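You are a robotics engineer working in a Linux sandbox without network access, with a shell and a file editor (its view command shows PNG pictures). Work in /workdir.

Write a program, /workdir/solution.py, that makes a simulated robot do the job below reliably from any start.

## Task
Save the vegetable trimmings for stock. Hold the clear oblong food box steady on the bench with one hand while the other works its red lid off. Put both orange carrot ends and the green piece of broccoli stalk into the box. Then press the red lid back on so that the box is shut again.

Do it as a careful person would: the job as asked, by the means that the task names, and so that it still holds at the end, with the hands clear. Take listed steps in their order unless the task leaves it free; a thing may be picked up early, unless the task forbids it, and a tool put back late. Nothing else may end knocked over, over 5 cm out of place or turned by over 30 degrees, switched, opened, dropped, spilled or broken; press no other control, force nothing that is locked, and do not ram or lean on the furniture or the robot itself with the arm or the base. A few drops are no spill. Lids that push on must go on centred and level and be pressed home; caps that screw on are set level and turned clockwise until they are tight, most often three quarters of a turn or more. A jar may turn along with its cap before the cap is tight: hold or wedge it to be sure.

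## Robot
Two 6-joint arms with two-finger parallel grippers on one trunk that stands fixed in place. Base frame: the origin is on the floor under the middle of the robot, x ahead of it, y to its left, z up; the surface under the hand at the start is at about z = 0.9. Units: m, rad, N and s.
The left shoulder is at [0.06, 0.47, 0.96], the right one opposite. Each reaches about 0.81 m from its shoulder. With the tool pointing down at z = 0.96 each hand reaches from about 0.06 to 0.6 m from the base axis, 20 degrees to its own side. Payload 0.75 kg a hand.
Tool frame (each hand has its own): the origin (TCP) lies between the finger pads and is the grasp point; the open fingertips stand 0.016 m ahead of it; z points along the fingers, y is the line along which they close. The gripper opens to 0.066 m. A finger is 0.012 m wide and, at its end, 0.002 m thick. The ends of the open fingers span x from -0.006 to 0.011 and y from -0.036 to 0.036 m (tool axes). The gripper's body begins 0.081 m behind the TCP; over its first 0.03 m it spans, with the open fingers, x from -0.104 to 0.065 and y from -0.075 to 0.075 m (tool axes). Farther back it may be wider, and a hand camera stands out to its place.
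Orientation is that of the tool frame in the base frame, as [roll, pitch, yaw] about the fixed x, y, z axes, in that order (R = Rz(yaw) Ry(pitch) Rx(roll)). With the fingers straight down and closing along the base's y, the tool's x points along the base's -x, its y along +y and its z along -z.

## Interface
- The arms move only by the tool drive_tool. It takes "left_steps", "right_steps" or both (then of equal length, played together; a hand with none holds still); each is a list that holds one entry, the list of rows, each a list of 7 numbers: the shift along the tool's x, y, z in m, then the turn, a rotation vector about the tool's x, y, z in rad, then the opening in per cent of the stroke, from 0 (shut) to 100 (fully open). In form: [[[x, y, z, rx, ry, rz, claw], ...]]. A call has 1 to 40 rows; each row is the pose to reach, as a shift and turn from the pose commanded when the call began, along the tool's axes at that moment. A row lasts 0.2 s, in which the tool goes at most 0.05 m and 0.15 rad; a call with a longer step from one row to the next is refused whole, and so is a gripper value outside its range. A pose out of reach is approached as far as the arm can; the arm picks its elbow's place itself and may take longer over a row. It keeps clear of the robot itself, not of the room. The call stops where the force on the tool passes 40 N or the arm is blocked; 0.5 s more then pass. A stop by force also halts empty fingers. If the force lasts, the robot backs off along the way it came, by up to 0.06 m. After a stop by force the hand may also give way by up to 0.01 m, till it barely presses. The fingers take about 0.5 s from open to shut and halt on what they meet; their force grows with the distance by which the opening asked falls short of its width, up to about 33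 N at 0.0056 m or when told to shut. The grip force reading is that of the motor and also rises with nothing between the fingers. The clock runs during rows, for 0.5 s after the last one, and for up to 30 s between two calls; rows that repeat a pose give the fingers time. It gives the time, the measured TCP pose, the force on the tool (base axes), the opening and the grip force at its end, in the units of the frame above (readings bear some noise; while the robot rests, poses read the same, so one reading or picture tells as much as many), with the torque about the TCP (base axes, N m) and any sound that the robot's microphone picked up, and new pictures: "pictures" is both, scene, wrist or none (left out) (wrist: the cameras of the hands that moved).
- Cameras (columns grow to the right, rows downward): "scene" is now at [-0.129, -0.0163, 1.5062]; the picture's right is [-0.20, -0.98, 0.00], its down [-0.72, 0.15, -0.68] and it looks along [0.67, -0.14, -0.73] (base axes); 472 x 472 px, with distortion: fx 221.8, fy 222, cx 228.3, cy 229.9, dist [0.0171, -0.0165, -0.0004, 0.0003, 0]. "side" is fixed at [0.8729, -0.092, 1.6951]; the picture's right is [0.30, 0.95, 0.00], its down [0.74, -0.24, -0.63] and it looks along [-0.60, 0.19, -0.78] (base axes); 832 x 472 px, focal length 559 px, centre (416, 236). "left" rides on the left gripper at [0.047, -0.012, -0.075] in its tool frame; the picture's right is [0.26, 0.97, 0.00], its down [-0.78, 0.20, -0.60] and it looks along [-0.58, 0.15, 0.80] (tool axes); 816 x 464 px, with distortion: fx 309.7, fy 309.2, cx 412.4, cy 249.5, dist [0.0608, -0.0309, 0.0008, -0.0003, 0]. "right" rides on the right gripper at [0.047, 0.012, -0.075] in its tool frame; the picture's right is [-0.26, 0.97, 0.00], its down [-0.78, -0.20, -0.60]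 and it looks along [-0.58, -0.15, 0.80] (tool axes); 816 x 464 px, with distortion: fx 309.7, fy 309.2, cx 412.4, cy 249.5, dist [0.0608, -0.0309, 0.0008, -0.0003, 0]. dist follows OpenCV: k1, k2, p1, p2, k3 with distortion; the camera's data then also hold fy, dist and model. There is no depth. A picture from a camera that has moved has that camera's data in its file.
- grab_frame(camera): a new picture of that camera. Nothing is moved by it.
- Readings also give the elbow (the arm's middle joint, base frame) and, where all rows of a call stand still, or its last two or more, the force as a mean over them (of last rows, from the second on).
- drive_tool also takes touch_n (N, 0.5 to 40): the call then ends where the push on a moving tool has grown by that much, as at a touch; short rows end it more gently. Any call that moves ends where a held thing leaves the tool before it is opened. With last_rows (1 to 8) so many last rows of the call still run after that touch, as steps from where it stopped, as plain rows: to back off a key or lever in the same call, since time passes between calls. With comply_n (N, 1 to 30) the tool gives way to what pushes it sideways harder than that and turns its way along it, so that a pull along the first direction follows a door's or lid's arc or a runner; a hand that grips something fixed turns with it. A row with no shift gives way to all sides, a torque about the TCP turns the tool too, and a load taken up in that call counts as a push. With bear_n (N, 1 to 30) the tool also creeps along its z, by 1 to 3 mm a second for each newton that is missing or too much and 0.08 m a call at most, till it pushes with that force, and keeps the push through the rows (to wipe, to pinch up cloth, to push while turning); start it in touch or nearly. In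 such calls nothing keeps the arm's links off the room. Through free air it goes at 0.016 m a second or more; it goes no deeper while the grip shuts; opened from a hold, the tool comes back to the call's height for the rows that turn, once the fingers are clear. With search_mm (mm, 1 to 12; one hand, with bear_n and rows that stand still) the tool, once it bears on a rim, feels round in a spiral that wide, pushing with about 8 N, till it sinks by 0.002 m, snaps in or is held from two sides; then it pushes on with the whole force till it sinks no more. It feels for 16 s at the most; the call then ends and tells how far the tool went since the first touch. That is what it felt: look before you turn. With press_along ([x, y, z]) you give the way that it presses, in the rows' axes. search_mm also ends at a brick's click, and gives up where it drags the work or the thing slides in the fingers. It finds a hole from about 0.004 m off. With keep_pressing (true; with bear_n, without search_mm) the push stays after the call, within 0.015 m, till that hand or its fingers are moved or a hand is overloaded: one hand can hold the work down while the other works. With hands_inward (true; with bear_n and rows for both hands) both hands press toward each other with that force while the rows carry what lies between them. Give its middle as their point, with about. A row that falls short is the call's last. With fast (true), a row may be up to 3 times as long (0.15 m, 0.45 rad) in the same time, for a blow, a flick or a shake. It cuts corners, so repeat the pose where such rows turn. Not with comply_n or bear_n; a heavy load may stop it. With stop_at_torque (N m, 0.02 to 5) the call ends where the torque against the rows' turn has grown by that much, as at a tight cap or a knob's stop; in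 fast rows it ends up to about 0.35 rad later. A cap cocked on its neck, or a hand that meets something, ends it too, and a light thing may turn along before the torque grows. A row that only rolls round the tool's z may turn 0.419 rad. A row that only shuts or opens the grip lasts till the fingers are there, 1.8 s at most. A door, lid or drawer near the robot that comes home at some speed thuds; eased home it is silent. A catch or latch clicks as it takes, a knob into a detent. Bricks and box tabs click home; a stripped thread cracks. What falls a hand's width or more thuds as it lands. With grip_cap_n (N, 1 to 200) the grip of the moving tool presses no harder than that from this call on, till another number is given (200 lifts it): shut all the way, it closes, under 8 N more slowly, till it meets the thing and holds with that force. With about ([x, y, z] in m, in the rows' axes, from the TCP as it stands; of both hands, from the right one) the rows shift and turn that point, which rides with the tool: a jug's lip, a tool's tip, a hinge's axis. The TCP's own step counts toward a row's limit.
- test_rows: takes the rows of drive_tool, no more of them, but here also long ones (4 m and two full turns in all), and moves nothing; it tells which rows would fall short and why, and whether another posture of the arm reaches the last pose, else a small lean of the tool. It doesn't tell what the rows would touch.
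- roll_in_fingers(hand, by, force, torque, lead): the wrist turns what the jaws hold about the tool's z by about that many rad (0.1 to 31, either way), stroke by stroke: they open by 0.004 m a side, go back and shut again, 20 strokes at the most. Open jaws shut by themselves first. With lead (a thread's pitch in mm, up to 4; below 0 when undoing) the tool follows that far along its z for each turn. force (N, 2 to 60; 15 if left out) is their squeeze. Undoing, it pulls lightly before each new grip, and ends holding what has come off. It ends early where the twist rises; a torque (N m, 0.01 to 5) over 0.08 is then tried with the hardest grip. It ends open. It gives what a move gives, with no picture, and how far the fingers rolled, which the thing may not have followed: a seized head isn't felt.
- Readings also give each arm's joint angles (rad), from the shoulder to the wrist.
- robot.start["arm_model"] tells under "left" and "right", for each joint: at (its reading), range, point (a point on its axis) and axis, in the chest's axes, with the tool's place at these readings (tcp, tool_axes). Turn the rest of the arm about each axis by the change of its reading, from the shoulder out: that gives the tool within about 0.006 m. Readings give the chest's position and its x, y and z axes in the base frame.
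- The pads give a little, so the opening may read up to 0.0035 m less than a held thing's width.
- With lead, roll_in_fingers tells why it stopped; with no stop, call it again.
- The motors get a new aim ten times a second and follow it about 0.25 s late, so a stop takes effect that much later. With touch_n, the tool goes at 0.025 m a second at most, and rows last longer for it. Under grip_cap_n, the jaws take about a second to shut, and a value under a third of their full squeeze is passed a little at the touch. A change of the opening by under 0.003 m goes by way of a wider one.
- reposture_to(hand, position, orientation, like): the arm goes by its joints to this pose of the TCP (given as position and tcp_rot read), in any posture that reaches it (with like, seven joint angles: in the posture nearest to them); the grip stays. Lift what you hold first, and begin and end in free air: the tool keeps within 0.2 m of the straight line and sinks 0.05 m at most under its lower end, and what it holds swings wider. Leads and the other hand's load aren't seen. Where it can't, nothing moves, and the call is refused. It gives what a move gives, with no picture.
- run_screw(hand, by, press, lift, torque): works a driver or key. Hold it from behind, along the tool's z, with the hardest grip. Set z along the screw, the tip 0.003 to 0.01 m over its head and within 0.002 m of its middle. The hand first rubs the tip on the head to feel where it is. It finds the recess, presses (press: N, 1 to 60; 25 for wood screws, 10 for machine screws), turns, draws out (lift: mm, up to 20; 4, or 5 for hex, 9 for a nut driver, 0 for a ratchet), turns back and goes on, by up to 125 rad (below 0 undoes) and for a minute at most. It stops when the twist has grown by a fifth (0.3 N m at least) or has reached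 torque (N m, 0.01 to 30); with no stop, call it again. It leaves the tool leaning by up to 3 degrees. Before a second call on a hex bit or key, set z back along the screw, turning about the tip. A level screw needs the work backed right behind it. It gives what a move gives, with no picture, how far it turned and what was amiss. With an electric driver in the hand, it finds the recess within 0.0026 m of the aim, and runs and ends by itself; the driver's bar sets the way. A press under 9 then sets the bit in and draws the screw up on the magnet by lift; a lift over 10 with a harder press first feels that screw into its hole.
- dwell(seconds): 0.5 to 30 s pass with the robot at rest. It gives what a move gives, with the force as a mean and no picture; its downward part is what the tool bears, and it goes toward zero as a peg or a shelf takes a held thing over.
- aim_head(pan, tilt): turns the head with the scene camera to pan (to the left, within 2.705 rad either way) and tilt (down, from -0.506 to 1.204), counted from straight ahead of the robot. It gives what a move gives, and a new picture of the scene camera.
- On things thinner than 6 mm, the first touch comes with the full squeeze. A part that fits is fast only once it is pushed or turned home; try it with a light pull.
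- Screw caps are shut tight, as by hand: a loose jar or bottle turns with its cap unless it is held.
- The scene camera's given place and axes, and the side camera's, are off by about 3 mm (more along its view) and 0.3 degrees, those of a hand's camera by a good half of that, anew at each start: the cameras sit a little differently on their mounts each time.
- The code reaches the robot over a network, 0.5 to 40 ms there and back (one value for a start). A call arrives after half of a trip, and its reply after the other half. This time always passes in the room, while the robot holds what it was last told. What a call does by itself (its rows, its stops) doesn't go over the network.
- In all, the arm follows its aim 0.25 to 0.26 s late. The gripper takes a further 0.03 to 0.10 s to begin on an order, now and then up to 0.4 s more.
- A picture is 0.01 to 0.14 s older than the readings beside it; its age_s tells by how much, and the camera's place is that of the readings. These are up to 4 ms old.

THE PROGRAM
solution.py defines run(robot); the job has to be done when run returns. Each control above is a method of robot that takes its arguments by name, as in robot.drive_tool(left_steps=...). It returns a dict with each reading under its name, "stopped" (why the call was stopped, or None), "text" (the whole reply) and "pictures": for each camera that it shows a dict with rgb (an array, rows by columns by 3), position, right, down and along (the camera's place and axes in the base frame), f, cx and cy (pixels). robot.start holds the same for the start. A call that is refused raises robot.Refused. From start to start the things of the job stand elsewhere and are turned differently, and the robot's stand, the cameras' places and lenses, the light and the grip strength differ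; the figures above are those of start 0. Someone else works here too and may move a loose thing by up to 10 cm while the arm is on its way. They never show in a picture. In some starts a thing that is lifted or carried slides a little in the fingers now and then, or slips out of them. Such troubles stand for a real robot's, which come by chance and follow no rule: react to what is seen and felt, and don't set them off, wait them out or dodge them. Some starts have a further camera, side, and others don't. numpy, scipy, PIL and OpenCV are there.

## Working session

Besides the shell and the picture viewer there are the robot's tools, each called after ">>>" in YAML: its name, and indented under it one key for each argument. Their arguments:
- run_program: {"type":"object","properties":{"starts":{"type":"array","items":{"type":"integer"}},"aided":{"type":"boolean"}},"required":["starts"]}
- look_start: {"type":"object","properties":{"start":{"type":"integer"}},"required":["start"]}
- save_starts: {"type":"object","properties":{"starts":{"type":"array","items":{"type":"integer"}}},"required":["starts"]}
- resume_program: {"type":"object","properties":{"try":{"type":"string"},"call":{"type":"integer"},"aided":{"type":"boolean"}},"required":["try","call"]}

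Start 0 reads:
time: 0.0
left_position: [0.301, 0.4696, 1.1647]
left_tcp_rot: [-3.141, -0.007, -3.14]
left_ft_force: [0.0, 0.2, -0.2]
left_moment: [-0.01, 0.06, 0.01]
left_grip_width: 0.066
left_grip_force: 0.1
left_joint angles: [0.002, -0.328, 0.0, 1.555, 0.0, 1.922, 0.002]
left_elbow: [0.0201, 0.4698, 1.2631]
right_position: [0.2765, -0.2211, 1.1696]
right_tcp_rot: [-3.136, -0.007, -3.14]
right_ft_force: [0.8, 0.4, -0.3]
right_moment: [0.0, -0.02, 0.01]
right_grip_width: 0.066
right_grip_force: 0.0
right_joint angles: [0.853, -0.024, 0.0, 1.227, 0.002, 1.95, 0.852]
right_elbow: [0.0942, -0.4309, 1.261]
chest position: [-0.0002, -0.0, 0.96]
chest axes: [[1.0, -0.0002, 0.0], [0.0002, 1.0, 0.0], [0.0, 0.0, 1.0]]
head pan, tilt: [-0.206, 0.82]
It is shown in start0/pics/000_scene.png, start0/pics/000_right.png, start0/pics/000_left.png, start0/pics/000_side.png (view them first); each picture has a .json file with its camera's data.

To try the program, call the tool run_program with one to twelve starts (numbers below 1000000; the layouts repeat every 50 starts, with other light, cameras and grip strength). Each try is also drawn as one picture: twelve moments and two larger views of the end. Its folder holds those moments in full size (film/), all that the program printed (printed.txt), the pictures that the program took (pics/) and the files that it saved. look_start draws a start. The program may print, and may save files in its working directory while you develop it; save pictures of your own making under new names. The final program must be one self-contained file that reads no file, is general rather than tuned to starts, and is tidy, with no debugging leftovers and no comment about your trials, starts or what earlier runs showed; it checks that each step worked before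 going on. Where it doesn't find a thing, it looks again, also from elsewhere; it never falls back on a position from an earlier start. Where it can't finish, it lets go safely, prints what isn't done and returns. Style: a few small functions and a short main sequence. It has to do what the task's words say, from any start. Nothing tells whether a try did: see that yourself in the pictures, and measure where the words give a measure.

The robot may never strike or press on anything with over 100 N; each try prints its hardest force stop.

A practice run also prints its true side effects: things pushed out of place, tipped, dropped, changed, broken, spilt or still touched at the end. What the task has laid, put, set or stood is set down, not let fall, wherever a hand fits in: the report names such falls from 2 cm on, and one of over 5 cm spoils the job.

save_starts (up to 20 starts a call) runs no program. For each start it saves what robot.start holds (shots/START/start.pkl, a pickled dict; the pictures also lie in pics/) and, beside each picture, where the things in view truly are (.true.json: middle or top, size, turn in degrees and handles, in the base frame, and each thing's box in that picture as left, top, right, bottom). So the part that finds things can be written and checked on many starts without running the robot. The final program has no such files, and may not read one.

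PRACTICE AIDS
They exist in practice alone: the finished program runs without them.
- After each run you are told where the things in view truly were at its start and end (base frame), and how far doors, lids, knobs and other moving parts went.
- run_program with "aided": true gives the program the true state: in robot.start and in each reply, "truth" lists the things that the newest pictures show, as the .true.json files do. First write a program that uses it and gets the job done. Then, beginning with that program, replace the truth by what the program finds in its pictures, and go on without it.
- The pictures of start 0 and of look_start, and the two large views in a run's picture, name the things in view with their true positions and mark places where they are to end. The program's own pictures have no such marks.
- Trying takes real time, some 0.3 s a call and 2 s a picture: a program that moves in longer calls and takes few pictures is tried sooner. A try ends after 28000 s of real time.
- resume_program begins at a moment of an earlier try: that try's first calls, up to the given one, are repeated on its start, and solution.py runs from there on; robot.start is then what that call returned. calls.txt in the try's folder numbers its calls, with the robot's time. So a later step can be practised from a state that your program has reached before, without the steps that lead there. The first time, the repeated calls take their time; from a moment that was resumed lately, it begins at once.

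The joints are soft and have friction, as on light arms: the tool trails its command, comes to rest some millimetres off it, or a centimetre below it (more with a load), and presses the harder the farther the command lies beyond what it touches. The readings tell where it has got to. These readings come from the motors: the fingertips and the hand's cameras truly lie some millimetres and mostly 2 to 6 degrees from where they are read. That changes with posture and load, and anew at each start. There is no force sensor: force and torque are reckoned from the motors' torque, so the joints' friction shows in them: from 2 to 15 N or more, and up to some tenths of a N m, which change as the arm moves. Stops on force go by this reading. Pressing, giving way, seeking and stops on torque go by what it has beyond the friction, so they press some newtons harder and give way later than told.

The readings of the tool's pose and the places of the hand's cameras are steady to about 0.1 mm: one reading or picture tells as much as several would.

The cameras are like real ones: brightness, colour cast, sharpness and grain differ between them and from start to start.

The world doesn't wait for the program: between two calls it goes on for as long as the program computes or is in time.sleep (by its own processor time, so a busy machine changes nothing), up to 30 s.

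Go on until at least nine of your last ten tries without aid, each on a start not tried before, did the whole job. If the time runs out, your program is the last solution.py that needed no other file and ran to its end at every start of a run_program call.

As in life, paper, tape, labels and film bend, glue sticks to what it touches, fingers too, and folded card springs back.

```bash
cd /workdir; ls -laR . | head -50; cat start0/pics/*.json; nproc; free -g; python3 -c "import cv2, scipy, numpy; print(cv2.__version__, scipy.__version__, numpy.__version__)"; pip list 2>/dev/null
```

```text
.:
total 16
drwxr-xr-x  4 agent agent 4096 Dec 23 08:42 .
drwxr-xr-x 22 root  root  4096 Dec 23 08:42 ..
drwxr-xr-x  2 agent agent 4096 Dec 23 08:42 pics
drwxr-xr-x  3 agent agent 4096 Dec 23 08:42 start0

./pics:
total 8
drwxr-xr-x 2 agent agent 4096 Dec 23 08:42 .
drwxr-xr-x 4 agent agent 4096 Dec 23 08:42 ..

./start0:
total 12
drwxr-xr-x 3 agent agent 4096 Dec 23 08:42 .
drwxr-xr-x 4 agent agent 4096 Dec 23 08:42 ..
drwxr-xr-x 2 agent agent 4096 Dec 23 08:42 pics

./start0/pics:
total 1868
drwxr-xr-x 2 agent agent   4096 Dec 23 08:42 .
drwxr-xr-x 3 agent agent   4096 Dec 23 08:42 ..
-rw-r--r-- 1 agent agent    277 Jan  1  1970 000_left.json
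-rw-r--r-- 1 agent agent 460583 Jan  1  1970 000_left.png
-rw-r--r-- 1 agent agent    279 Jan  1  1970 000_right.json
-rw-r--r-- 1 agent agent 509390 Jan  1  1970 000_right.png
-rw-r--r-- 1 agent agent    278 Jan  1  1970 000_scene.json
-rw-r--r-- 1 agent agent 352020 Jan  1  1970 000_scene.png
-rw-r--r-- 1 agent agent    195 Jan  1  1970 000_side.json
-rw-r--r-- 1 agent agent 558763 Jan  1  1970 000_side.png
{"position": [0.2549, 0.4571, 1.2402], "right": [-0.2591, 0.9658, 0.0007], "down": [0.7783, 0.2083, 0.5923], "along": [0.5719, 0.1541, -0.8057], "f": 309.7, "cx": 412.4, "cy": 249.5, "fy": 309.2, "dist": [0.0608, -0.0309, 0.0008, -0.0003, 0], "model": "radial", "age_s": 0.049}{"position": [0.2287, -0.2078, 1.2453], "right": [0.2519, 0.9677, -0.0079], "down": [0.7803, -0.1983, 0.5932], "along": [0.5725, -0.1557, -0.805], "f": 309.7, "cx": 412.4, "cy": 249.5, "fy": 309.2, "dist": [0.0608, -0.0309, 0.0008, -0.0003, 0], "model": "radial", "age_s": 0.039}{"position": [-0.129, -0.0163, 1.5062], "right": [-0.2048, -0.9788, 0.0], "down": [-0.7154, 0.1497, -0.6824], "along": [0.668, -0.1398, -0.7309], "f": 221.8, "cx": 228.3, "cy": 229.9, "fy": 222.0, "dist": [0.0171, -0.0165, -0.0004, 0.0003, 0], "model": "radial", "age_s": 0.042}{"position": [0.8729, -0.092, 1.6951], "right": [0.3045, 0.9525, 0.0], "down": [0.7383, -0.236, -0.6319], "along": [-0.6019, 0.1924, -0.7751], "f": 558.7, "cx": 416.0, "cy": 236.0, "age_s": 0.09}2
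               total        used        free      shared  buff/cache   available
Mem:               3           0           3           0           0           3
Swap:              0           0           0
4.12.0 1.16.1 2.3.5
```

View /workdir/start0/pics/000_scene.png

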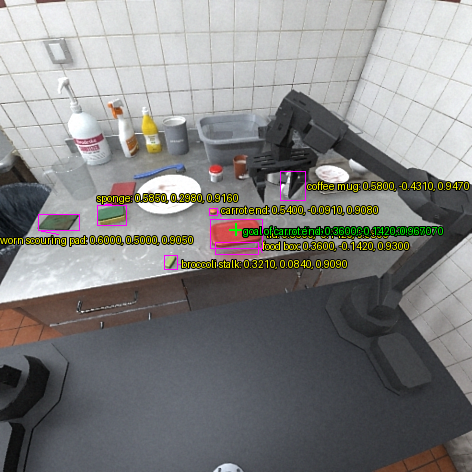

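View /workdir/start0/pics/000_right.png

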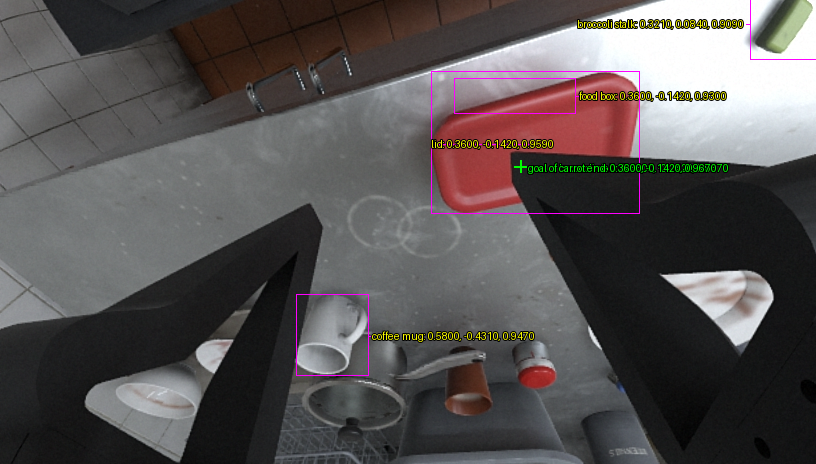

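View /workdir/start0/pics/000_left.png

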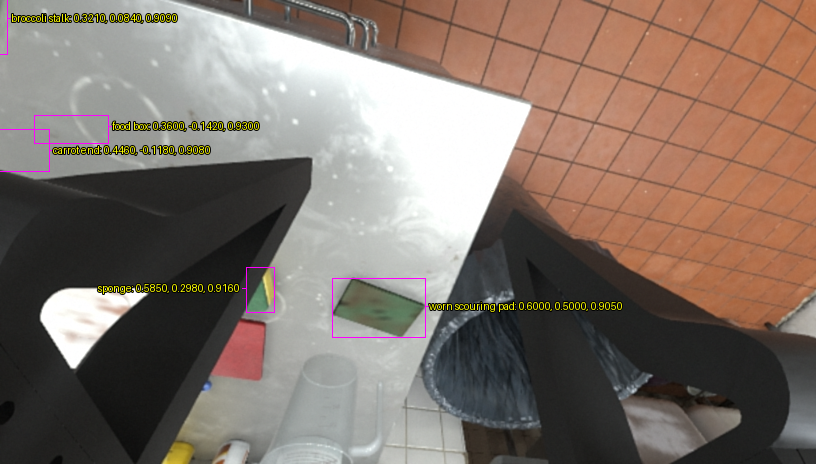

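View /workdir/start0/pics/000_side.png

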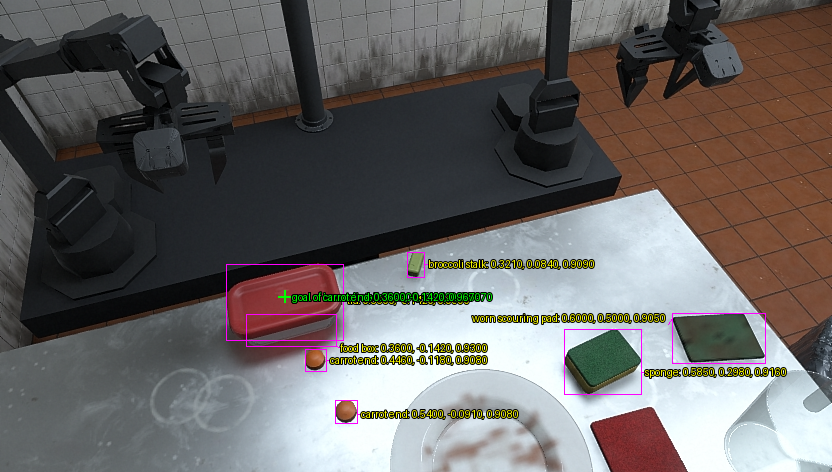

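>>> save_starts:
  starts: [0,1,2,3,4,5,6,7,8,9,10,11,12,13,14,15,16,17,18,19]

```text
shots/0: start.pkl, pics/000_scene.true.json, pics/000_right.true.json, pics/000_left.true.json, pics/000_side.true.json
shots/1: start.pkl, pics/000_scene.true.json, pics/000_right.true.json, pics/000_left.true.json, pics/000_side.true.json
shots/2: start.pkl, pics/000_scene.true.json, pics/000_right.true.json, pics/000_left.true.json, pics/000_side.true.json
shots/3: start.pkl, pics/000_scene.true.json, pics/000_right.true.json, pics/000_left.true.json, pics/000_side.true.json
shots/4: start.pkl, pics/000_scene.true.json, pics/000_right.true.json, pics/000_left.true.json, pics/000_side.true.json
shots/5: start.pkl, pics/000_scene.true.json, pics/000_right.true.json, pics/000_left.true.json, pics/000_side.true.json
shots/6: start.pkl, pics/000_scene.true.json, pics/000_right.true.json, pics/000_left.true.json, pics/000_side.true.json
shots/7: start.pkl, pics/000_scene.true.json, pics/000_right.true.json, pics/000_left.true.json, pics/000_side.true.json
shots/8: start.pkl, pics/000_scene.true.json, pics/000_right.true.json, pics/000_left.true.json, pics/000_side.true.json
shots/9: start.pkl, pics/000_scene.true.json, pics/000_right.true.json, pics/000_left.true.json, pics/000_side.true.json
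shots/10: start.pkl, pics/000_scene.true.json, pics/000_right.true.json, pics/000_left.true.json, pics/000_side.true.json
shots/11: start.pkl, pics/000_scene.true.json, pics/000_right.true.json, pics/000_left.true.json, pics/000_side.true.json
shots/12: start.pkl, pics/000_scene.true.json, pics/000_right.true.json, pics/000_left.true.json, pics/000_side.true.json
shots/13: start.pkl, pics/000_scene.true.json, pics/000_right.true.json, pics/000_left.true.json, pics/000_side.true.json
shots/14: start.pkl, pics/000_scene.true.json, pics/000_right.true.json, pics/000_left.true.json, pics/000_side.true.json
shots/15: start.pkl, pics/000_scene.true.json, pics/000_right.true.json, pics/000_left.true.json, pics/000_side.true.json
shots/16: start.pkl, pics/000_scene.true.json, pics/000_right.true.json, pics/000_left.true.json, pics/000_side.true.json
shots/17: start.pkl, pics/000_scene.true.json, pics/000_right.true.json, pics/000_left.true.json, pics/000_side.true.json
shots/18: start.pkl, pics/000_scene.true.json, pics/000_right.true.json, pics/000_left.true.json, pics/000_side.true.json
shots/19: start.pkl, pics/000_scene.true.json, pics/000_right.true.json, pics/000_left.true.json, pics/000_side.true.json
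```

```bash
cd /workdir; ls -R shots/0; for c in scene side right; do cat shots/0/pics/000_$c.true.json; echo; done; python3 -c "
import pickle
d=pickle.load(open('shots/0/start.pkl','rb'))
for k,v in d.items():
    if k=='pictures':
        for c,p in v.items(): print(c,{a:(b if a!='rgb' else b.shape) for a,b in p.items()})
    else: print(k,':',v)
"
```

```text
shots/0:
pics
start.pkl

shots/0/pics:
000_left.json
000_left.png
000_left.true.json
000_right.json
000_right.png
000_right.true.json
000_scene.json
000_scene.png
000_scene.true.json
000_side.json
000_side.png
000_side.true.json
{"time_s": 0.0, "things": [{"name": "food box", "centre": [0.36, -0.142, 0.93], "size": [0.162, 0.09, 0.061], "yaw": -90.0, "tilt": 0, "foot_top_z": [0.9, 0.961], "box": [215, 242, 258, 254]}, {"name": "carrot end", "centre": [0.446, -0.118, 0.908], "size": [0.032, 0.032, 0.017], "yaw": -151.0, "tilt": 0, "foot_top_z": [0.9, 0.917]}, {"name": "broccoli stalk", "centre": [0.321, 0.084, 0.909], "size": [0.045, 0.022, 0.018], "yaw": -32.0, "tilt": 0, "foot_top_z": [0.9, 0.918], "box": [164, 255, 177, 269]}, {"name": "carrot end", "centre": [0.54, -0.091, 0.908], "size": [0.032, 0.032, 0.017], "yaw": 0.0, "tilt": 0, "foot_top_z": [0.9, 0.917], "box": [209, 208, 217, 215]}, {"name": "lid", "centre": [0.36, -0.142, 0.959], "size": [0.17, 0.098, 0.017], "yaw": -90.0, "tilt": 0, "foot_top_z": [0.951, 0.968], "box": [210, 219, 262, 248]}, {"name": "worn scouring pad", "centre": [0.6, 0.5, 0.905], "corners": [[0.652, 0.547, 0.904], [0.577, 0.566, 0.904], [0.549, 0.452, 0.904], [0.623, 0.434, 0.905]], "top_z": 0.909, "box": [38, 214, 79, 230]}, {"name": "sponge", "centre": [0.585, 0.298, 0.916], "corners": [[0.621, 0.258, 0.903], [0.608, 0.346, 0.903], [0.549, 0.338, 0.917], [0.562, 0.249, 0.929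]], "top_z": 0.932, "box": [97, 205, 126, 225]}, {"name": "coffee mug", "centre": [0.58, -0.431, 0.947], "size": [0.116, 0.078, 0.095], "yaw": 110.0, "tilt": 0, "foot_top_z": [0.9, 0.995], "handles": [[0.561, -0.381, 0.955]], "box": [280, 171, 305, 200]}]}
{"time_s": 0.0, "things": [{"name": "food box", "centre": [0.36, -0.142, 0.93], "size": [0.162, 0.09, 0.061], "yaw": -90.0, "tilt": 0, "foot_top_z": [0.9, 0.961], "box": [246, 314, 336, 346]}, {"name": "carrot end", "centre": [0.446, -0.118, 0.908], "size": [0.032, 0.032, 0.017], "yaw": -151.0, "tilt": 0, "foot_top_z": [0.9, 0.917], "box": [305, 349, 326, 371]}, {"name": "broccoli stalk", "centre": [0.321, 0.084, 0.909], "size": [0.045, 0.022, 0.018], "yaw": -32.0, "tilt": 0, "foot_top_z": [0.9, 0.918], "box": [407, 252, 424, 277]}, {"name": "carrot end", "centre": [0.54, -0.091, 0.908], "size": [0.032, 0.032, 0.017], "yaw": 0.0, "tilt": 0, "foot_top_z": [0.9, 0.917], "box": [335, 400, 357, 423]}, {"name": "lid", "centre": [0.36, -0.142, 0.959], "size": [0.17, 0.098, 0.017], "yaw": -90.0, "tilt": 0, "foot_top_z": [0.951, 0.968], "box": [226, 264, 343, 340]}, {"name": "worn scouring pad", "centre": [0.6, 0.5, 0.905], "corners": [[0.652, 0.547, 0.904], [0.577, 0.566, 0.904], [0.549, 0.452, 0.904], [0.623, 0.434, 0.905]], "top_z": 0.909, "box": [672, 313, 765, 363]}, {"name": "sponge", "centre": [0.585, 0.298, 0.916], "corners": [[0.621, 0.258, 0.903], [0.608, 0.346, 0.903], [0.549, 0.338, 0.917], [0.562, 0.249, 0.929]], "top_z": 0.932, "box": [564, 329, 641, 394]}, {"name": "coffee mug", "centre": [0.58, -0.431, 0.947], "size": [0.116, 0.078, 0.095], "yaw": 110.0, "tilt": 0, "foot_top_z": [0.9, 0.995], "handles": [[0.561, -0.381, 0.955]]}]}
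{"time_s": 0.0, "things": [{"name": "food box", "centre": [0.36, -0.142, 0.93], "size": [0.162, 0.09, 0.061], "yaw": -90.0, "tilt": 0, "foot_top_z": [0.9, 0.961], "box": [454, 78, 575, 113]}, {"name": "carrot end", "centre": [0.446, -0.118, 0.908], "size": [0.032, 0.032, 0.017], "yaw": -151.0, "tilt": 0, "foot_top_z": [0.9, 0.917]}, {"name": "broccoli stalk", "centre": [0.321, 0.084, 0.909], "size": [0.045, 0.022, 0.018], "yaw": -32.0, "tilt": 0, "foot_top_z": [0.9, 0.918], "box": [750, -15, 824, 59]}, {"name": "carrot end", "centre": [0.54, -0.091, 0.908], "size": [0.032, 0.032, 0.017], "yaw": 0.0, "tilt": 0, "foot_top_z": [0.9, 0.917]}, {"name": "lid", "centre": [0.36, -0.142, 0.959], "size": [0.17, 0.098, 0.017], "yaw": -90.0, "tilt": 0, "foot_top_z": [0.951, 0.968], "box": [431, 71, 639, 213]}, {"name": "worn scouring pad", "centre": [0.6, 0.5, 0.905], "corners": [[0.652, 0.547, 0.904], [0.577, 0.566, 0.904], [0.549, 0.452, 0.904], [0.623, 0.434, 0.905]], "top_z": 0.909}, {"name": "sponge", "centre": [0.585, 0.298, 0.916], "corners": [[0.621, 0.258, 0.903], [0.608, 0.346, 0.903], [0.549, 0.338, 0.917], [0.562, 0.249, 0.929]], "top_z": 0.932}, {"name": "coffee mug", "centre": [0.58, -0.431, 0.947], "size": [0.116, 0.078, 0.095], "yaw": 110.0, "tilt": 0, "foot_top_z": [0.9, 0.995], "handles": [[0.561, -0.381, 0.955]], "box": [296, 294, 368, 375]}]}
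stopped : None
text : time: 0.0
left_position: [0.301, 0.4696, 1.1647]
left_tcp_rot: [-3.141, -0.007, -3.14]
left_ft_force: [0.0, 0.2, -0.2]
left_moment: [-0.01, 0.06, 0.01]
left_grip_width: 0.066
left_grip_force: 0.1
left_joint angles: [0.002, -0.328, 0.0, 1.555, 0.0, 1.922, 0.002]
left_elbow: [0.0201, 0.4698, 1.2631]
right_position: [0.2765, -0.2211, 1.1696]
right_tcp_rot: [-3.136, -0.007, -3.14]
right_ft_force: [0.8, 0.4, -0.3]
right_moment: [0.0, -0.02, 0.01]
right_grip_width: 0.066
right_grip_force: 0.0
right_joint angles: [0.853, -0.024, 0.0, 1.227, 0.002, 1.95, 0.852]
right_elbow: [0.0942, -0.4309, 1.261]
chest position: [-0.0002, -0.0, 0.96]
chest axes: [[1.0, -0.0002, 0.0], [0.0002, 1.0, 0.0], [0.0, 0.0, 1.0]]
head pan, tilt: [-0.206, 0.82]
time : 0.0
left_position : [0.301, 0.4696, 1.1647]
left_tcp_rot : [-3.141, -0.007, -3.14]
left_ft_force : [0.0, 0.2, -0.2]
left_moment : [-0.01, 0.06, 0.01]
left_grip_width : 0.066
left_grip_force : 0.1
left_joint angles : [0.002, -0.328, 0.0, 1.555, 0.0, 1.922, 0.002]
left_elbow : [0.0201, 0.4698, 1.2631]
right_position : [0.2765, -0.2211, 1.1696]
right_tcp_rot : [-3.136, -0.007, -3.14]
right_ft_force : [0.8, 0.4, -0.3]
right_moment : [0.0, -0.02, 0.01]
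right_grip_width : 0.066
right_grip_force : 0.0
right_joint angles : [0.853, -0.024, 0.0, 1.227, 0.002, 1.95, 0.852]
right_elbow : [0.0942, -0.4309, 1.261]
chest position : [-0.0002, -0.0, 0.96]
chest axes : [[1.0, -0.0002, 0.0], [0.0002, 1.0, 0.0], [0.0, 0.0, 1.0]]
head pan, tilt : [-0.206, 0.82]
scene {'position': array([-0.129 , -0.0163,  1.5062]), 'right': array([-0.2048, -0.9788,  0.    ]), 'down': array([-0.7154,  0.1497, -0.6824]), 'along': array([ 0.668 , -0.1398, -0.7309]), 'f': 221.8, 'cx': 228.3, 'cy': 229.9, 'fy': 222.0, 'dist': array([ 0.0171, -0.0165, -0.0004,  0.0003,  0.    ]), 'model': 'radial', 'age_s': 0.042, 'rgb': (472, 472, 3)}
right {'position': array([ 0.2287, -0.2078,  1.2453]), 'right': array([ 0.2519,  0.9677, -0.0079]), 'down': array([ 0.7803, -0.1983,  0.5932]), 'along': array([ 0.5725, -0.1557, -0.805 ]), 'f': 309.7, 'cx': 412.4, 'cy': 249.5, 'fy': 309.2, 'dist': array([ 0.0608, -0.0309,  0.0008, -0.0003,  0.    ]), 'model': 'radial', 'age_s': 0.039, 'rgb': (464, 816, 3)}
left {'position': array([0.2549, 0.4571, 1.2402]), 'right': array([-2.591e-01,  9.658e-01,  7.000e-04]), 'down': array([0.7783, 0.2083, 0.5923]), 'along': array([ 0.5719,  0.1541, -0.8057]), 'f': 309.7, 'cx': 412.4, 'cy': 249.5, 'fy': 309.2, 'dist': array([ 0.0608, -0.0309,  0.0008, -0.0003,  0.    ]), 'model': 'radial', 'age_s': 0.049, 'rgb': (464, 816, 3)}
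side {'position': array([ 0.8729, -0.092 ,  1.6951]), 'right': array([0.3045, 0.9525, 0.    ]), 'down': array([ 0.7383, -0.236 , -0.6319]), 'along': array([-0.6019,  0.1924, -0.7751]), 'f': 558.7, 'cx': 416.0, 'cy': 236.0, 'age_s': 0.09, 'rgb': (472, 832, 3)}
arm_model : {'left': {'at': [0.00157, -0.3276, 0.0, 1.55422, 0.00017, 1.92231, 0.00209], 'range': [[-3.05433, 3.05433], [-1.81514, 1.22173], [0.0, 0.0], [0.03491, 3.10669], [-3.05433, 3.05433], [-1.8326, 2.19911], [-3.05433, 3.05433]], 'point': [[0.06, 0.47, -0.0481], [0.06, 0.47, 0.0], [0.06, 0.47, 0.0], [0.0199, 0.4701, 0.3032], [0.2082, 0.4698, 0.3707], [0.3023, 0.4696, 0.4044], [0.3015, 0.4696, 0.2997]], 'axis': [[0.0, 0.0, -1.0], [0.0016, 1.0, 0.0], [0.0, 0.0, 0.0], [0.0016, 1.0, 0.0], [-0.9414, 0.0015, -0.3373], [0.0017, 1.0, -0.0002], [0.0075, 0.0002, 1.0]], 'slides': [False, False, False, False, False, False, False], 'tcp': [0.3009, 0.4696, 0.2047], 'tool_axes': [[-1.0, -0.0012, 0.0067], [-0.0012, 1.0, -0.0002], [-0.0067, -0.0002, -1.0]]}, 'right': {'at': [0.85382, -0.02513, 0.0, 1.22766, 0.00262, 1.94918, 0.85155], 'range': [[-3.05433, 3.05433], [-1.81514, 1.22173], [0.0, 0.0], [0.03491, 3.10669], [-3.05433, 3.05433], [-1.8326, 2.19911], [-3.05433, 3.05433]], 'point': [[0.06, -0.47, -0.048], [0.06, -0.47, 0.0], [0.06, -0.47, 0.0], [0.0942, -0.4308, 0.3014], [0.2168, -0.2902, 0.3734], [0.2781, -0.2199, 0.4094], [0.2772, -0.2205, 0.3047]], 'axis': [[0.0, 0.0, 1.0], [-0.7538, 0.6571, 0.0], [0.0, 0.0, 0.0], [-0.7538, 0.6571, 0.0], [0.6131, 0.7032, 0.36], [-0.7544, 0.6564, 0.0024], [-0.0084, -0.0061, -0.9999]], 'slides': [False, False, False, False, False, False, False], 'tcp': [0.2765, -0.2211, 0.2097], 'tool_axes': [[-1.0, -0.0023, 0.0077], [-0.0024, 1.0, -0.006], [-0.0076, -0.006, -1.0]]}}
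```

```bash
cd /workdir; cat > tab.py <<'E'
import json,glob,pickle,sys,os
for s in sorted(int(x) for x in os.listdir('shots')):
    d=pickle.load(open(f'shots/{s}/start.pkl','rb'))
    th={}
    for f in glob.glob(f'shots/{s}/pics/*.true.json'):
        for t in json.load(open(f))['things']:
            th[(t['name'],tuple(t['centre']))]=t
    print(s,list(d['pictures']),'L',d['left_position'],'R',d['right_position'],'chest',d['chest position'],d['head pan, tilt'], d['pictures']['scene']['position'])
    for k,t in sorted(th.items()):
        print('    ',k[0],t['centre'],t.get('size'),t.get('yaw'),t.get('foot_top_z'))
E
python3 tab.py
```

```text
0 ['scene', 'right', 'left', 'side'] L [0.301, 0.4696, 1.1647] R [0.2765, -0.2211, 1.1696] chest [-0.0002, -0.0, 0.96] [-0.206, 0.82] [-0.129  -0.0163  1.5062]
     broccoli stalk [0.321, 0.084, 0.909] [0.045, 0.022, 0.018] -32.0 [0.9, 0.918]
     carrot end [0.446, -0.118, 0.908] [0.032, 0.032, 0.017] -151.0 [0.9, 0.917]
     carrot end [0.54, -0.091, 0.908] [0.032, 0.032, 0.017] 0.0 [0.9, 0.917]
     coffee mug [0.58, -0.431, 0.947] [0.116, 0.078, 0.095] 110.0 [0.9, 0.995]
     food box [0.36, -0.142, 0.93] [0.162, 0.09, 0.061] -90.0 [0.9, 0.961]
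     lid [0.36, -0.142, 0.959] [0.17, 0.098, 0.017] -90.0 [0.951, 0.968]
     sponge [0.585, 0.298, 0.916] None None None
     worn scouring pad [0.6, 0.5, 0.905] None None None
1 ['scene', 'right', 'left', 'side'] L [0.3007, 0.4698, 1.1737] R [0.2915, -0.2998, 1.1778] chest [0.0, 0.0002, 0.96] [-0.276, 0.873] [-0.1329 -0.021   1.5021]
     broccoli stalk [0.283, -0.029, 0.909] [0.045, 0.022, 0.018] 50.0 [0.9, 0.918]
     carrot end [0.371, 0.084, 0.908] [0.032, 0.032, 0.017] 56.0 [0.9, 0.917]
     carrot end [0.437, -0.19, 0.908] [0.032, 0.032, 0.017] 178.0 [0.9, 0.917]
     coffee mug [0.53, -0.49, 0.947] [0.116, 0.078, 0.095] 110.0 [0.9, 0.995]
     food box [0.31, -0.2, 0.93] [0.162, 0.09, 0.061] -90.0 [0.9, 0.961]
     lid [0.31, -0.2, 0.959] [0.17, 0.098, 0.017] -90.0 [0.951, 0.968]
     sponge [0.535, 0.24, 0.916] None None None
     worn scouring pad [0.55, 0.45, 0.905] None None None
2 ['scene', 'right', 'left', 'side'] L [0.3001, 0.4697, 1.1581] R [0.3243, -0.4615, 1.1486] chest [0.0001, -0.0001, 0.9601] [-0.454, 0.819] [-0.1353 -0.0349  1.5064]
     broccoli stalk [0.266, -0.058, 0.909] [0.045, 0.022, 0.018] -110.0 [0.9, 0.918]
     carrot end [0.444, -0.256, 0.908] [0.032, 0.032, 0.017] 0.0 [0.9, 0.917]
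     carrot end [0.507, -0.222, 0.908] [0.032, 0.032, 0.017] -153.0 [0.9, 0.917]
     coffee mug [0.53, -0.541, 0.947] [0.116, 0.078, 0.095] 110.0 [0.9, 0.995]
     food box [0.31, -0.251, 0.93] [0.162, 0.09, 0.061] -90.0 [0.9, 0.961]
     lid [0.31, -0.251, 0.959] [0.17, 0.098, 0.017] -90.0 [0.951, 0.968]
     saucepan [0.647, -0.487, 0.949] [0.344, 0.178, 0.097] 115.0 [0.9, 0.997]
     saucepan lid [0.682, -0.562, 1.015] [0.18, 0.18, 0.058] 115.0 [0.986, 1.045]
     sponge [0.535, 0.189, 0.916] None None None
     worn scouring pad [0.55, 0.4, 0.905] None None None
3 ['scene', 'right', 'left', 'side'] L [0.2621, 0.1254, 1.1473] R [0.2605, -0.1281, 1.1473] chest [-0.0002, 0.0, 0.9599] [-0.185, 0.869] [-0.131  -0.0142  1.5025]
     broccoli stalk [0.371, 0.127, 0.909] [0.045, 0.022, 0.018] 137.0 [0.9, 0.918]
     carrot end [0.347, 0.041, 0.908] [0.032, 0.032, 0.017] -99.0 [0.9, 0.917]
     carrot end [0.456, 0.108, 0.908] [0.032, 0.032, 0.017] 74.0 [0.9, 0.917]
     dirty plate [0.625, 0.091, 0.912] [0.27, 0.266, 0.025] -90.0 [0.9, 0.925]
     food box [0.31, -0.129, 0.93] [0.162, 0.09, 0.061] -90.0 [0.9, 0.961]
     lid [0.31, -0.129, 0.959] [0.17, 0.098, 0.017] -90.0 [0.951, 0.968]
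     sponge [0.535, 0.311, 0.916] None None None
     top drawer [0.393, 0.262, 0.741] None None None
4 ['scene', 'right', 'left', 'side'] L [0.2779, 0.0856, 1.1463] R [0.2629, -0.1232, 1.147] chest [0.0002, -0.0001, 0.9601] [-0.115, 0.988] [-0.1371 -0.008   1.4936]
     broccoli stalk [0.499, 0.1, 0.909] [0.045, 0.022, 0.018] -18.0 [0.9, 0.918]
     carrot end [0.421, 0.086, 0.908] [0.032, 0.032, 0.017] -92.0 [0.9, 0.917]
     carrot end [0.574, -0.11, 0.908] [0.032, 0.032, 0.017] 153.0 [0.9, 0.917]
     food box [0.36, -0.124, 0.93] [0.162, 0.09, 0.061] -90.0 [0.9, 0.961]
     lid [0.36, -0.124, 0.959] [0.17, 0.098, 0.017] -90.0 [0.951, 0.968]
     sponge [0.585, 0.316, 0.916] None None None
5 ['scene', 'right', 'left', 'side'] L [0.3006, 0.4702, 1.1739] R [0.2727, -0.2267, 1.1776] chest [0.0001, -0.0001, 0.9601] [-0.262, 0.771] [-0.1279 -0.0212  1.5102]
     broccoli stalk [0.399, 0.079, 0.909] [0.045, 0.022, 0.018] -65.0 [0.9, 0.918]
     carrot end [0.376, -0.052, 0.908] [0.032, 0.032, 0.017] 65.0 [0.9, 0.917]
     carrot end [0.476, -0.167, 0.908] [0.032, 0.032, 0.017] -33.0 [0.9, 0.917]
     coffee mug [0.53, -0.473, 0.947] [0.116, 0.078, 0.095] 110.0 [0.9, 0.995]
     food box [0.31, -0.183, 0.93] [0.162, 0.09, 0.061] -90.0 [0.9, 0.961]
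     lid [0.31, -0.183, 0.959] [0.17, 0.098, 0.017] -90.0 [0.951, 0.968]
     sponge [0.535, 0.257, 0.916] None None None
     worn scouring pad [0.55, 0.45, 0.905] None None None
6 ['scene', 'right', 'left', 'side'] L [0.3005, 0.4699, 1.1579] R [0.2757, -0.2227, 1.148] chest [0.0, 0.0002, 0.96] [-0.415, 1.051] [-0.1462 -0.0268  1.4894]
     broccoli stalk [0.397, -0.065, 0.909] [0.045, 0.022, 0.018] 52.0 [0.9, 0.918]
     carrot end [0.481, -0.169, 0.908] [0.032, 0.032, 0.017] -54.0 [0.9, 0.917]
     carrot end [0.483, 0.038, 0.908] [0.032, 0.032, 0.017] -114.0 [0.9, 0.917]
     food box [0.36, -0.187, 0.93] [0.162, 0.09, 0.061] -90.0 [0.9, 0.961]
     lid [0.36, -0.187, 0.959] [0.17, 0.098, 0.017] -90.0 [0.951, 0.968]
     sponge [0.585, 0.253, 0.916] None None None
     worn scouring pad [0.6, 0.45, 0.905] None None None
7 ['scene', 'right', 'left', 'side'] L [0.2783, 0.0851, 1.1463] R [0.3089, -0.1735, 1.1477] chest [0.0, -0.0001, 0.96] [-0.059, 0.668] [-0.121  -0.0051  1.5188]
     broccoli stalk [0.476, 0.1, 0.909] [0.045, 0.022, 0.018] -82.0 [0.9, 0.918]
     carrot end [0.39, -0.024, 0.908] [0.032, 0.032, 0.017] -112.0 [0.9, 0.917]
     carrot end [0.486, 0.025, 0.908] [0.032, 0.032, 0.017] 159.0 [0.9, 0.917]
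     food box [0.36, -0.174, 0.93] [0.162, 0.09, 0.061] -90.0 [0.9, 0.961]
     lid [0.36, -0.174, 0.959] [0.17, 0.098, 0.017] -90.0 [0.951, 0.968]
     sponge [0.585, 0.266, 0.916] None None None
8 ['scene', 'right', 'left', 'side'] L [0.3, 0.4697, 1.1584] R [0.2849, -0.2105, 1.1479] chest [0.0001, 0.0001, 0.9601] [0.017, 0.925] [-1.3280e-01  1.3000e-03  1.4982e+00]
     broccoli stalk [0.492, -0.034, 0.909] [0.045, 0.022, 0.018] 172.0 [0.9, 0.918]
     carrot end [0.459, 0.053, 0.908] [0.032, 0.032, 0.017] 52.0 [0.9, 0.917]
     carrot end [0.486, -0.149, 0.908] [0.032, 0.032, 0.017] 33.0 [0.9, 0.917]
     coffee mug [0.58, -0.44, 0.947] [0.116, 0.078, 0.095] 110.0 [0.9, 0.995]
     food box [0.36, -0.15, 0.93] [0.162, 0.09, 0.061] -90.0 [0.9, 0.961]
     lid [0.36, -0.15, 0.959] [0.17, 0.098, 0.017] -90.0 [0.951, 0.968]
     sponge [0.585, 0.29, 0.916] None None None
     worn scouring pad [0.6, 0.5, 0.905] None None None
9 ['scene', 'right', 'left', 'side'] L [0.2824, 0.0688, 1.1459] R [0.2763, -0.222, 1.1478] chest [0.0001, 0.0001, 0.9601] [-0.093, 0.866] [-0.13   -0.0071  1.5027]
     broccoli stalk [0.382, 0.077, 0.909] [0.045, 0.022, 0.018] 66.0 [0.9, 0.918]
     carrot end [0.324, -0.006, 0.908] [0.032, 0.032, 0.017] -117.0 [0.9, 0.917]
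     carrot end [0.379, -0.023, 0.908] [0.032, 0.032, 0.017] -155.0 [0.9, 0.917]
     coffee mug [0.53, -0.481, 0.947] [0.116, 0.078, 0.095] 110.0 [0.9, 0.995]
     dirty plate [0.625, 0.029, 0.912] [0.27, 0.266, 0.025] -90.0 [0.9, 0.925]
     food box [0.31, -0.191, 0.93] [0.162, 0.09, 0.061] -90.0 [0.9, 0.961]
     lid [0.31, -0.191, 0.959] [0.17, 0.098, 0.017] -90.0 [0.951, 0.968]
     sponge [0.535, 0.249, 0.916] None None None
10 ['scene', 'right', 'left', 'side'] L [0.2825, 0.0686, 1.1466] R [0.3059, -0.1793, 1.1473] chest [0.0001, 0.0001, 0.96] [-0.117, 0.771] [-0.1256 -0.0096  1.5101]
     broccoli stalk [0.354, -0.021, 0.909] [0.045, 0.022, 0.018] 176.0 [0.9, 0.918]
     carrot end [0.359, 0.069, 0.908] [0.032, 0.032, 0.017] 176.0 [0.9, 0.917]
     carrot end [0.457, -0.029, 0.908] [0.032, 0.032, 0.017] 36.0 [0.9, 0.917]
     coffee mug [0.544, -0.44, 0.947] [0.116, 0.078, 0.095] 110.0 [0.9, 0.995]
     dirty plate [0.639, 0.07, 0.912] [0.27, 0.266, 0.025] -90.0 [0.9, 0.925]
     food box [0.324, -0.15, 0.93] [0.162, 0.09, 0.061] -90.0 [0.9, 0.961]
     lid [0.324, -0.15, 0.959] [0.17, 0.098, 0.017] -90.0 [0.951, 0.968]
     sponge [0.549, 0.29, 0.916] None None None
11 ['scene', 'right', 'left', 'side'] L [0.3011, 0.4701, 1.1828] R [0.2923, -0.2999, 1.1863] chest [0.0002, 0.0001, 0.96] [-0.248, 0.696] [-0.1245 -0.0209  1.5165]
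     broccoli stalk [0.458, -0.077, 0.909] [0.045, 0.022, 0.018] -46.0 [0.9, 0.918]
     carrot end [0.428, 0.044, 0.908] [0.032, 0.032, 0.017] 41.0 [0.9, 0.917]
     carrot end [0.463, -0.25, 0.908] [0.032, 0.032, 0.017] -173.0 [0.9, 0.917]
     coffee mug [0.58, -0.505, 0.947] [0.116, 0.078, 0.095] 110.0 [0.9, 0.995]
     food box [0.36, -0.215, 0.93] [0.162, 0.09, 0.061] -90.0 [0.9, 0.961]
     lid [0.36, -0.215, 0.959] [0.17, 0.098, 0.017] -90.0 [0.951, 0.968]
     worn scouring pad [0.6, 0.45, 0.905] None None None
12 ['scene', 'right', 'left', 'side'] L [0.3007, 0.4699, 1.1583] R [0.2978, -0.1923, 1.1479] chest [-0.0, -0.0, 0.9598] [-0.082, 0.696] [-0.1222 -0.0069  1.5165]
     broccoli stalk [0.414, 0.006, 0.909] [0.045, 0.022, 0.018] 170.0 [0.9, 0.918]
     carrot end [0.497, 0.097, 0.908] [0.032, 0.032, 0.017] -72.0 [0.9, 0.917]
     carrot end [0.575, -0.183, 0.908] [0.032, 0.032, 0.017] 50.0 [0.9, 0.917]
     food box [0.46, -0.143, 0.93] [0.162, 0.09, 0.061] -90.0 [0.9, 0.961]
     lid [0.46, -0.143, 0.959] [0.17, 0.098, 0.017] -90.0 [0.951, 0.968]
13 ['scene', 'right', 'left', 'side'] L [0.3002, 0.4705, 1.1577] R [0.2504, -0.3809, 1.1488] chest [0.0002, -0.0001, 0.9602] [-0.298, 0.785] [-0.1293 -0.0239  1.5091]
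     broccoli stalk [0.28, -0.046, 0.909] [0.045, 0.022, 0.018] -113.0 [0.9, 0.918]
     carrot end [0.35, 0.008, 0.908] [0.032, 0.032, 0.017] -163.0 [0.9, 0.917]
     carrot end [0.435, -0.289, 0.908] [0.032, 0.032, 0.017] -86.0 [0.9, 0.917]
     coffee mug [0.53, -0.546, 0.947] [0.116, 0.078, 0.095] 110.0 [0.9, 0.995]
     food box [0.31, -0.256, 0.93] [0.162, 0.09, 0.061] -90.0 [0.9, 0.961]
     lid [0.31, -0.256, 0.959] [0.17, 0.098, 0.017] -90.0 [0.951, 0.968]
     sponge [0.535, 0.184, 0.916] None None None
     worn scouring pad [0.55, 0.4, 0.905] None None None
14 ['scene', 'right', 'left', 'side'] L [0.2647, 0.1193, 1.1469] R [0.2665, -0.1141, 1.1468] chest [0.0002, -0.0002, 0.96] [-0.08, 1.005] [-0.1379 -0.0056  1.4925]
     broccoli stalk [0.292, 0.15, 0.909] [0.045, 0.022, 0.018] 117.0 [0.9, 0.918]
     carrot end [0.352, 0.171, 0.908] [0.032, 0.032, 0.017] -67.0 [0.9, 0.917]
     carrot end [0.463, -0.039, 0.908] [0.032, 0.032, 0.017] -162.0 [0.9, 0.917]
     coffee mug [0.53, -0.374, 0.947] [0.116, 0.078, 0.095] 110.0 [0.9, 0.995]
     dirty plate [0.625, 0.136, 0.912] [0.27, 0.266, 0.025] -90.0 [0.9, 0.925]
     food box [0.31, -0.084, 0.93] [0.162, 0.09, 0.061] -90.0 [0.9, 0.961]
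     lid [0.31, -0.084, 0.959] [0.17, 0.098, 0.017] -90.0 [0.951, 0.968]
     sponge [0.535, 0.356, 0.916] None None None
15 ['scene', 'right', 'left', 'side'] L [0.2805, 0.0756, 1.1466] R [0.2813, -0.215, 1.1479] chest [0.0003, 0.0, 0.96] [-0.014, 0.607] [-1.1880e-01 -1.3000e-03  1.5242e+00]
     broccoli stalk [0.419, 0.11, 0.909] [0.045, 0.022, 0.018] 136.0 [0.9, 0.918]
     carrot end [0.497, 0.066, 0.908] [0.032, 0.032, 0.017] -43.0 [0.9, 0.917]
     carrot end [0.499, -0.104, 0.908] [0.032, 0.032, 0.017] -153.0 [0.9, 0.917]
     food box [0.41, -0.176, 0.93] [0.162, 0.09, 0.061] -90.0 [0.9, 0.961]
     lid [0.41, -0.176, 0.959] [0.17, 0.098, 0.017] -90.0 [0.951, 0.968]
16 ['scene', 'right', 'left', 'side'] L [0.2788, 0.0815, 1.147] R [0.2611, -0.1269, 1.1476] chest [-0.0001, 0.0002, 0.9602] [-0.007, 0.929] [-1.3310e-01 -5.0000e-04  1.4979e+00]
     broccoli stalk [0.292, 0.128, 0.909] [0.045, 0.022, 0.018] 31.0 [0.9, 0.918]
     carrot end [0.456, 0.05, 0.908] [0.032, 0.032, 0.017] 12.0 [0.9, 0.917]
     carrot end [0.527, -0.05, 0.908] [0.032, 0.032, 0.017] -134.0 [0.9, 0.917]
     coffee mug [0.53, -0.38, 0.947] [0.116, 0.078, 0.095] 110.0 [0.9, 0.995]
     dirty plate [0.625, 0.13, 0.912] [0.27, 0.266, 0.025] -90.0 [0.9, 0.925]
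     food box [0.31, -0.09, 0.93] [0.162, 0.09, 0.061] -90.0 [0.9, 0.961]
     lid [0.31, -0.09, 0.959] [0.17, 0.098, 0.017] -90.0 [0.951, 0.968]
     sponge [0.535, 0.35, 0.916] None None None
17 ['scene', 'right', 'left', 'side'] L [0.3004, 0.4704, 1.1582] R [0.2813, -0.3101, 1.148] chest [0.0001, 0.0, 0.96] [-0.159, 0.787] [-0.1268 -0.0128  1.5089]
     broccoli stalk [0.399, -0.094, 0.909] [0.045, 0.022, 0.018] 72.0 [0.9, 0.918]
     carrot end [0.424, -0.216, 0.908] [0.032, 0.032, 0.017] -136.0 [0.9, 0.917]
     carrot end [0.426, 0.047, 0.908] [0.032, 0.032, 0.017] 49.0 [0.9, 0.917]
     coffee mug [0.53, -0.485, 0.947] [0.116, 0.078, 0.095] 110.0 [0.9, 0.995]
     food box [0.31, -0.195, 0.93] [0.162, 0.09, 0.061] -90.0 [0.9, 0.961]
     lid [0.31, -0.195, 0.959] [0.17, 0.098, 0.017] -90.0 [0.951, 0.968]
     sponge [0.535, 0.245, 0.916] None None None
     worn scouring pad [0.55, 0.45, 0.905] None None None
18 ['scene', 'right', 'left', 'side'] L [0.3005, 0.4696, 1.1583] R [0.3039, -0.2882, 1.1481] chest [-0.0001, -0.0001, 0.96] [-0.195, 1.004] [-0.1389 -0.0135  1.4926]
     broccoli stalk [0.309, -0.019, 0.909] [0.045, 0.022, 0.018] 1.0 [0.9, 0.918]
     carrot end [0.399, -0.06, 0.908] [0.032, 0.032, 0.017] 103.0 [0.9, 0.917]
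     carrot end [0.439, -0.155, 0.908] [0.032, 0.032, 0.017] 133.0 [0.9, 0.917]
     coffee mug [0.53, -0.472, 0.947] [0.116, 0.078, 0.095] 110.0 [0.9, 0.995]
     food box [0.31, -0.182, 0.93] [0.162, 0.09, 0.061] -90.0 [0.9, 0.961]
     lid [0.31, -0.182, 0.959] [0.17, 0.098, 0.017] -90.0 [0.951, 0.968]
     sponge [0.535, 0.258, 0.916] None None None
     worn scouring pad [0.55, 0.45, 0.905] None None None
19 ['scene', 'right', 'left', 'side'] L [0.3002, 0.4704, 1.1582] R [0.3121, -0.2792, 1.1481] chest [0.0, 0.0001, 0.9599] [-0.3, 1.002] [-0.1405 -0.0205  1.4926]
     broccoli stalk [0.288, 0.075, 0.909] [0.045, 0.022, 0.018] 68.0 [0.9, 0.918]
     carrot end [0.42, 0.027, 0.908] [0.032, 0.032, 0.017] -162.0 [0.9, 0.917]
     carrot end [0.477, -0.189, 0.908] [0.032, 0.032, 0.017] 64.0 [0.9, 0.917]
     coffee mug [0.53, -0.486, 0.947] [0.116, 0.078, 0.095] 110.0 [0.9, 0.995]
     food box [0.31, -0.196, 0.93] [0.162, 0.09, 0.061] -90.0 [0.9, 0.961]
     lid [0.31, -0.196, 0.959] [0.17, 0.098, 0.017] -90.0 [0.951, 0.968]
     sponge [0.535, 0.244, 0.916] None None None
     worn scouring pad [0.55, 0.45, 0.905] None None None
```

>>> save_starts:
  starts: [20,21,22,23,24,25,26,27,28,29,30,31,32,33,34]

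```text
shots/20: start.pkl, pics/000_scene.true.json, pics/000_right.true.json, pics/000_left.true.json, pics/000_side.true.json
shots/21: start.pkl, pics/000_scene.true.json, pics/000_right.true.json, pics/000_left.true.json, pics/000_side.true.json
shots/22: start.pkl, pics/000_scene.true.json, pics/000_right.true.json, pics/000_left.true.json, pics/000_side.true.json
shots/23: start.pkl, pics/000_scene.true.json, pics/000_right.true.json, pics/000_left.true.json, pics/000_side.true.json
shots/24: start.pkl, pics/000_scene.true.json, pics/000_right.true.json, pics/000_left.true.json, pics/000_side.true.json
shots/25: start.pkl, pics/000_scene.true.json, pics/000_right.true.json, pics/000_left.true.json, pics/000_side.true.json
shots/26: start.pkl, pics/000_scene.true.json, pics/000_right.true.json, pics/000_left.true.json, pics/000_side.true.json
shots/27: start.pkl, pics/000_scene.true.json, pics/000_right.true.json, pics/000_left.true.json, pics/000_side.true.json
shots/28: start.pkl, pics/000_scene.true.json, pics/000_right.true.json, pics/000_left.true.json, pics/000_side.true.json
shots/29: start.pkl, pics/000_scene.true.json, pics/000_right.true.json, pics/000_left.true.json, pics/000_side.true.json
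shots/30: start.pkl, pics/000_scene.true.json, pics/000_right.true.json, pics/000_left.true.json, pics/000_side.true.json
shots/31: start.pkl, pics/000_scene.true.json, pics/000_right.true.json, pics/000_left.true.json, pics/000_side.true.json
shots/32: start.pkl, pics/000_scene.true.json, pics/000_right.true.json, pics/000_left.true.json, pics/000_side.true.json
shots/33: start.pkl, pics/000_scene.true.json, pics/000_right.true.json, pics/000_left.true.json, pics/000_side.true.json
shots/34: start.pkl, pics/000_scene.true.json, pics/000_right.true.json, pics/000_left.true.json, pics/000_side.true.json
```

```bash
cd /workdir; mkdir -p v; python3 -c "
import cv2,numpy as np
ims=[cv2.imread(f'shots/{s}/pics/000_side.png') for s in range(6)]
print([i.shape for i in ims])
ims=[cv2.resize(i,(832,472)) for i in ims]
cv2.imwrite('v/a.png',np.vstack([np.hstack(ims[i:i+2]) for i in (0,2,4)]))
ims=[cv2.imread(f'shots/{s}/pics/000_scene.png') for s in range(12)]
print([i.shape for i in ims])
ims=[cv2.resize(i,(472,472)) for i in ims]
cv2.imwrite('v/b.png',np.vstack([np.hstack(ims[i:i+4]) for i in (0,4,8)]))
"
```

```text
[(472, 832, 3), (472, 832, 3), (472, 832, 3), (472, 832, 3), (472, 832, 3), (472, 832, 3)]
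[(472, 472, 3), (472, 472, 3), (472, 472, 3), (472, 472, 3), (472, 472, 3), (472, 472, 3), (472, 472, 3), (472, 472, 3), (472, 472, 3), (472, 472, 3), (472, 472, 3), (472, 472, 3)]
```

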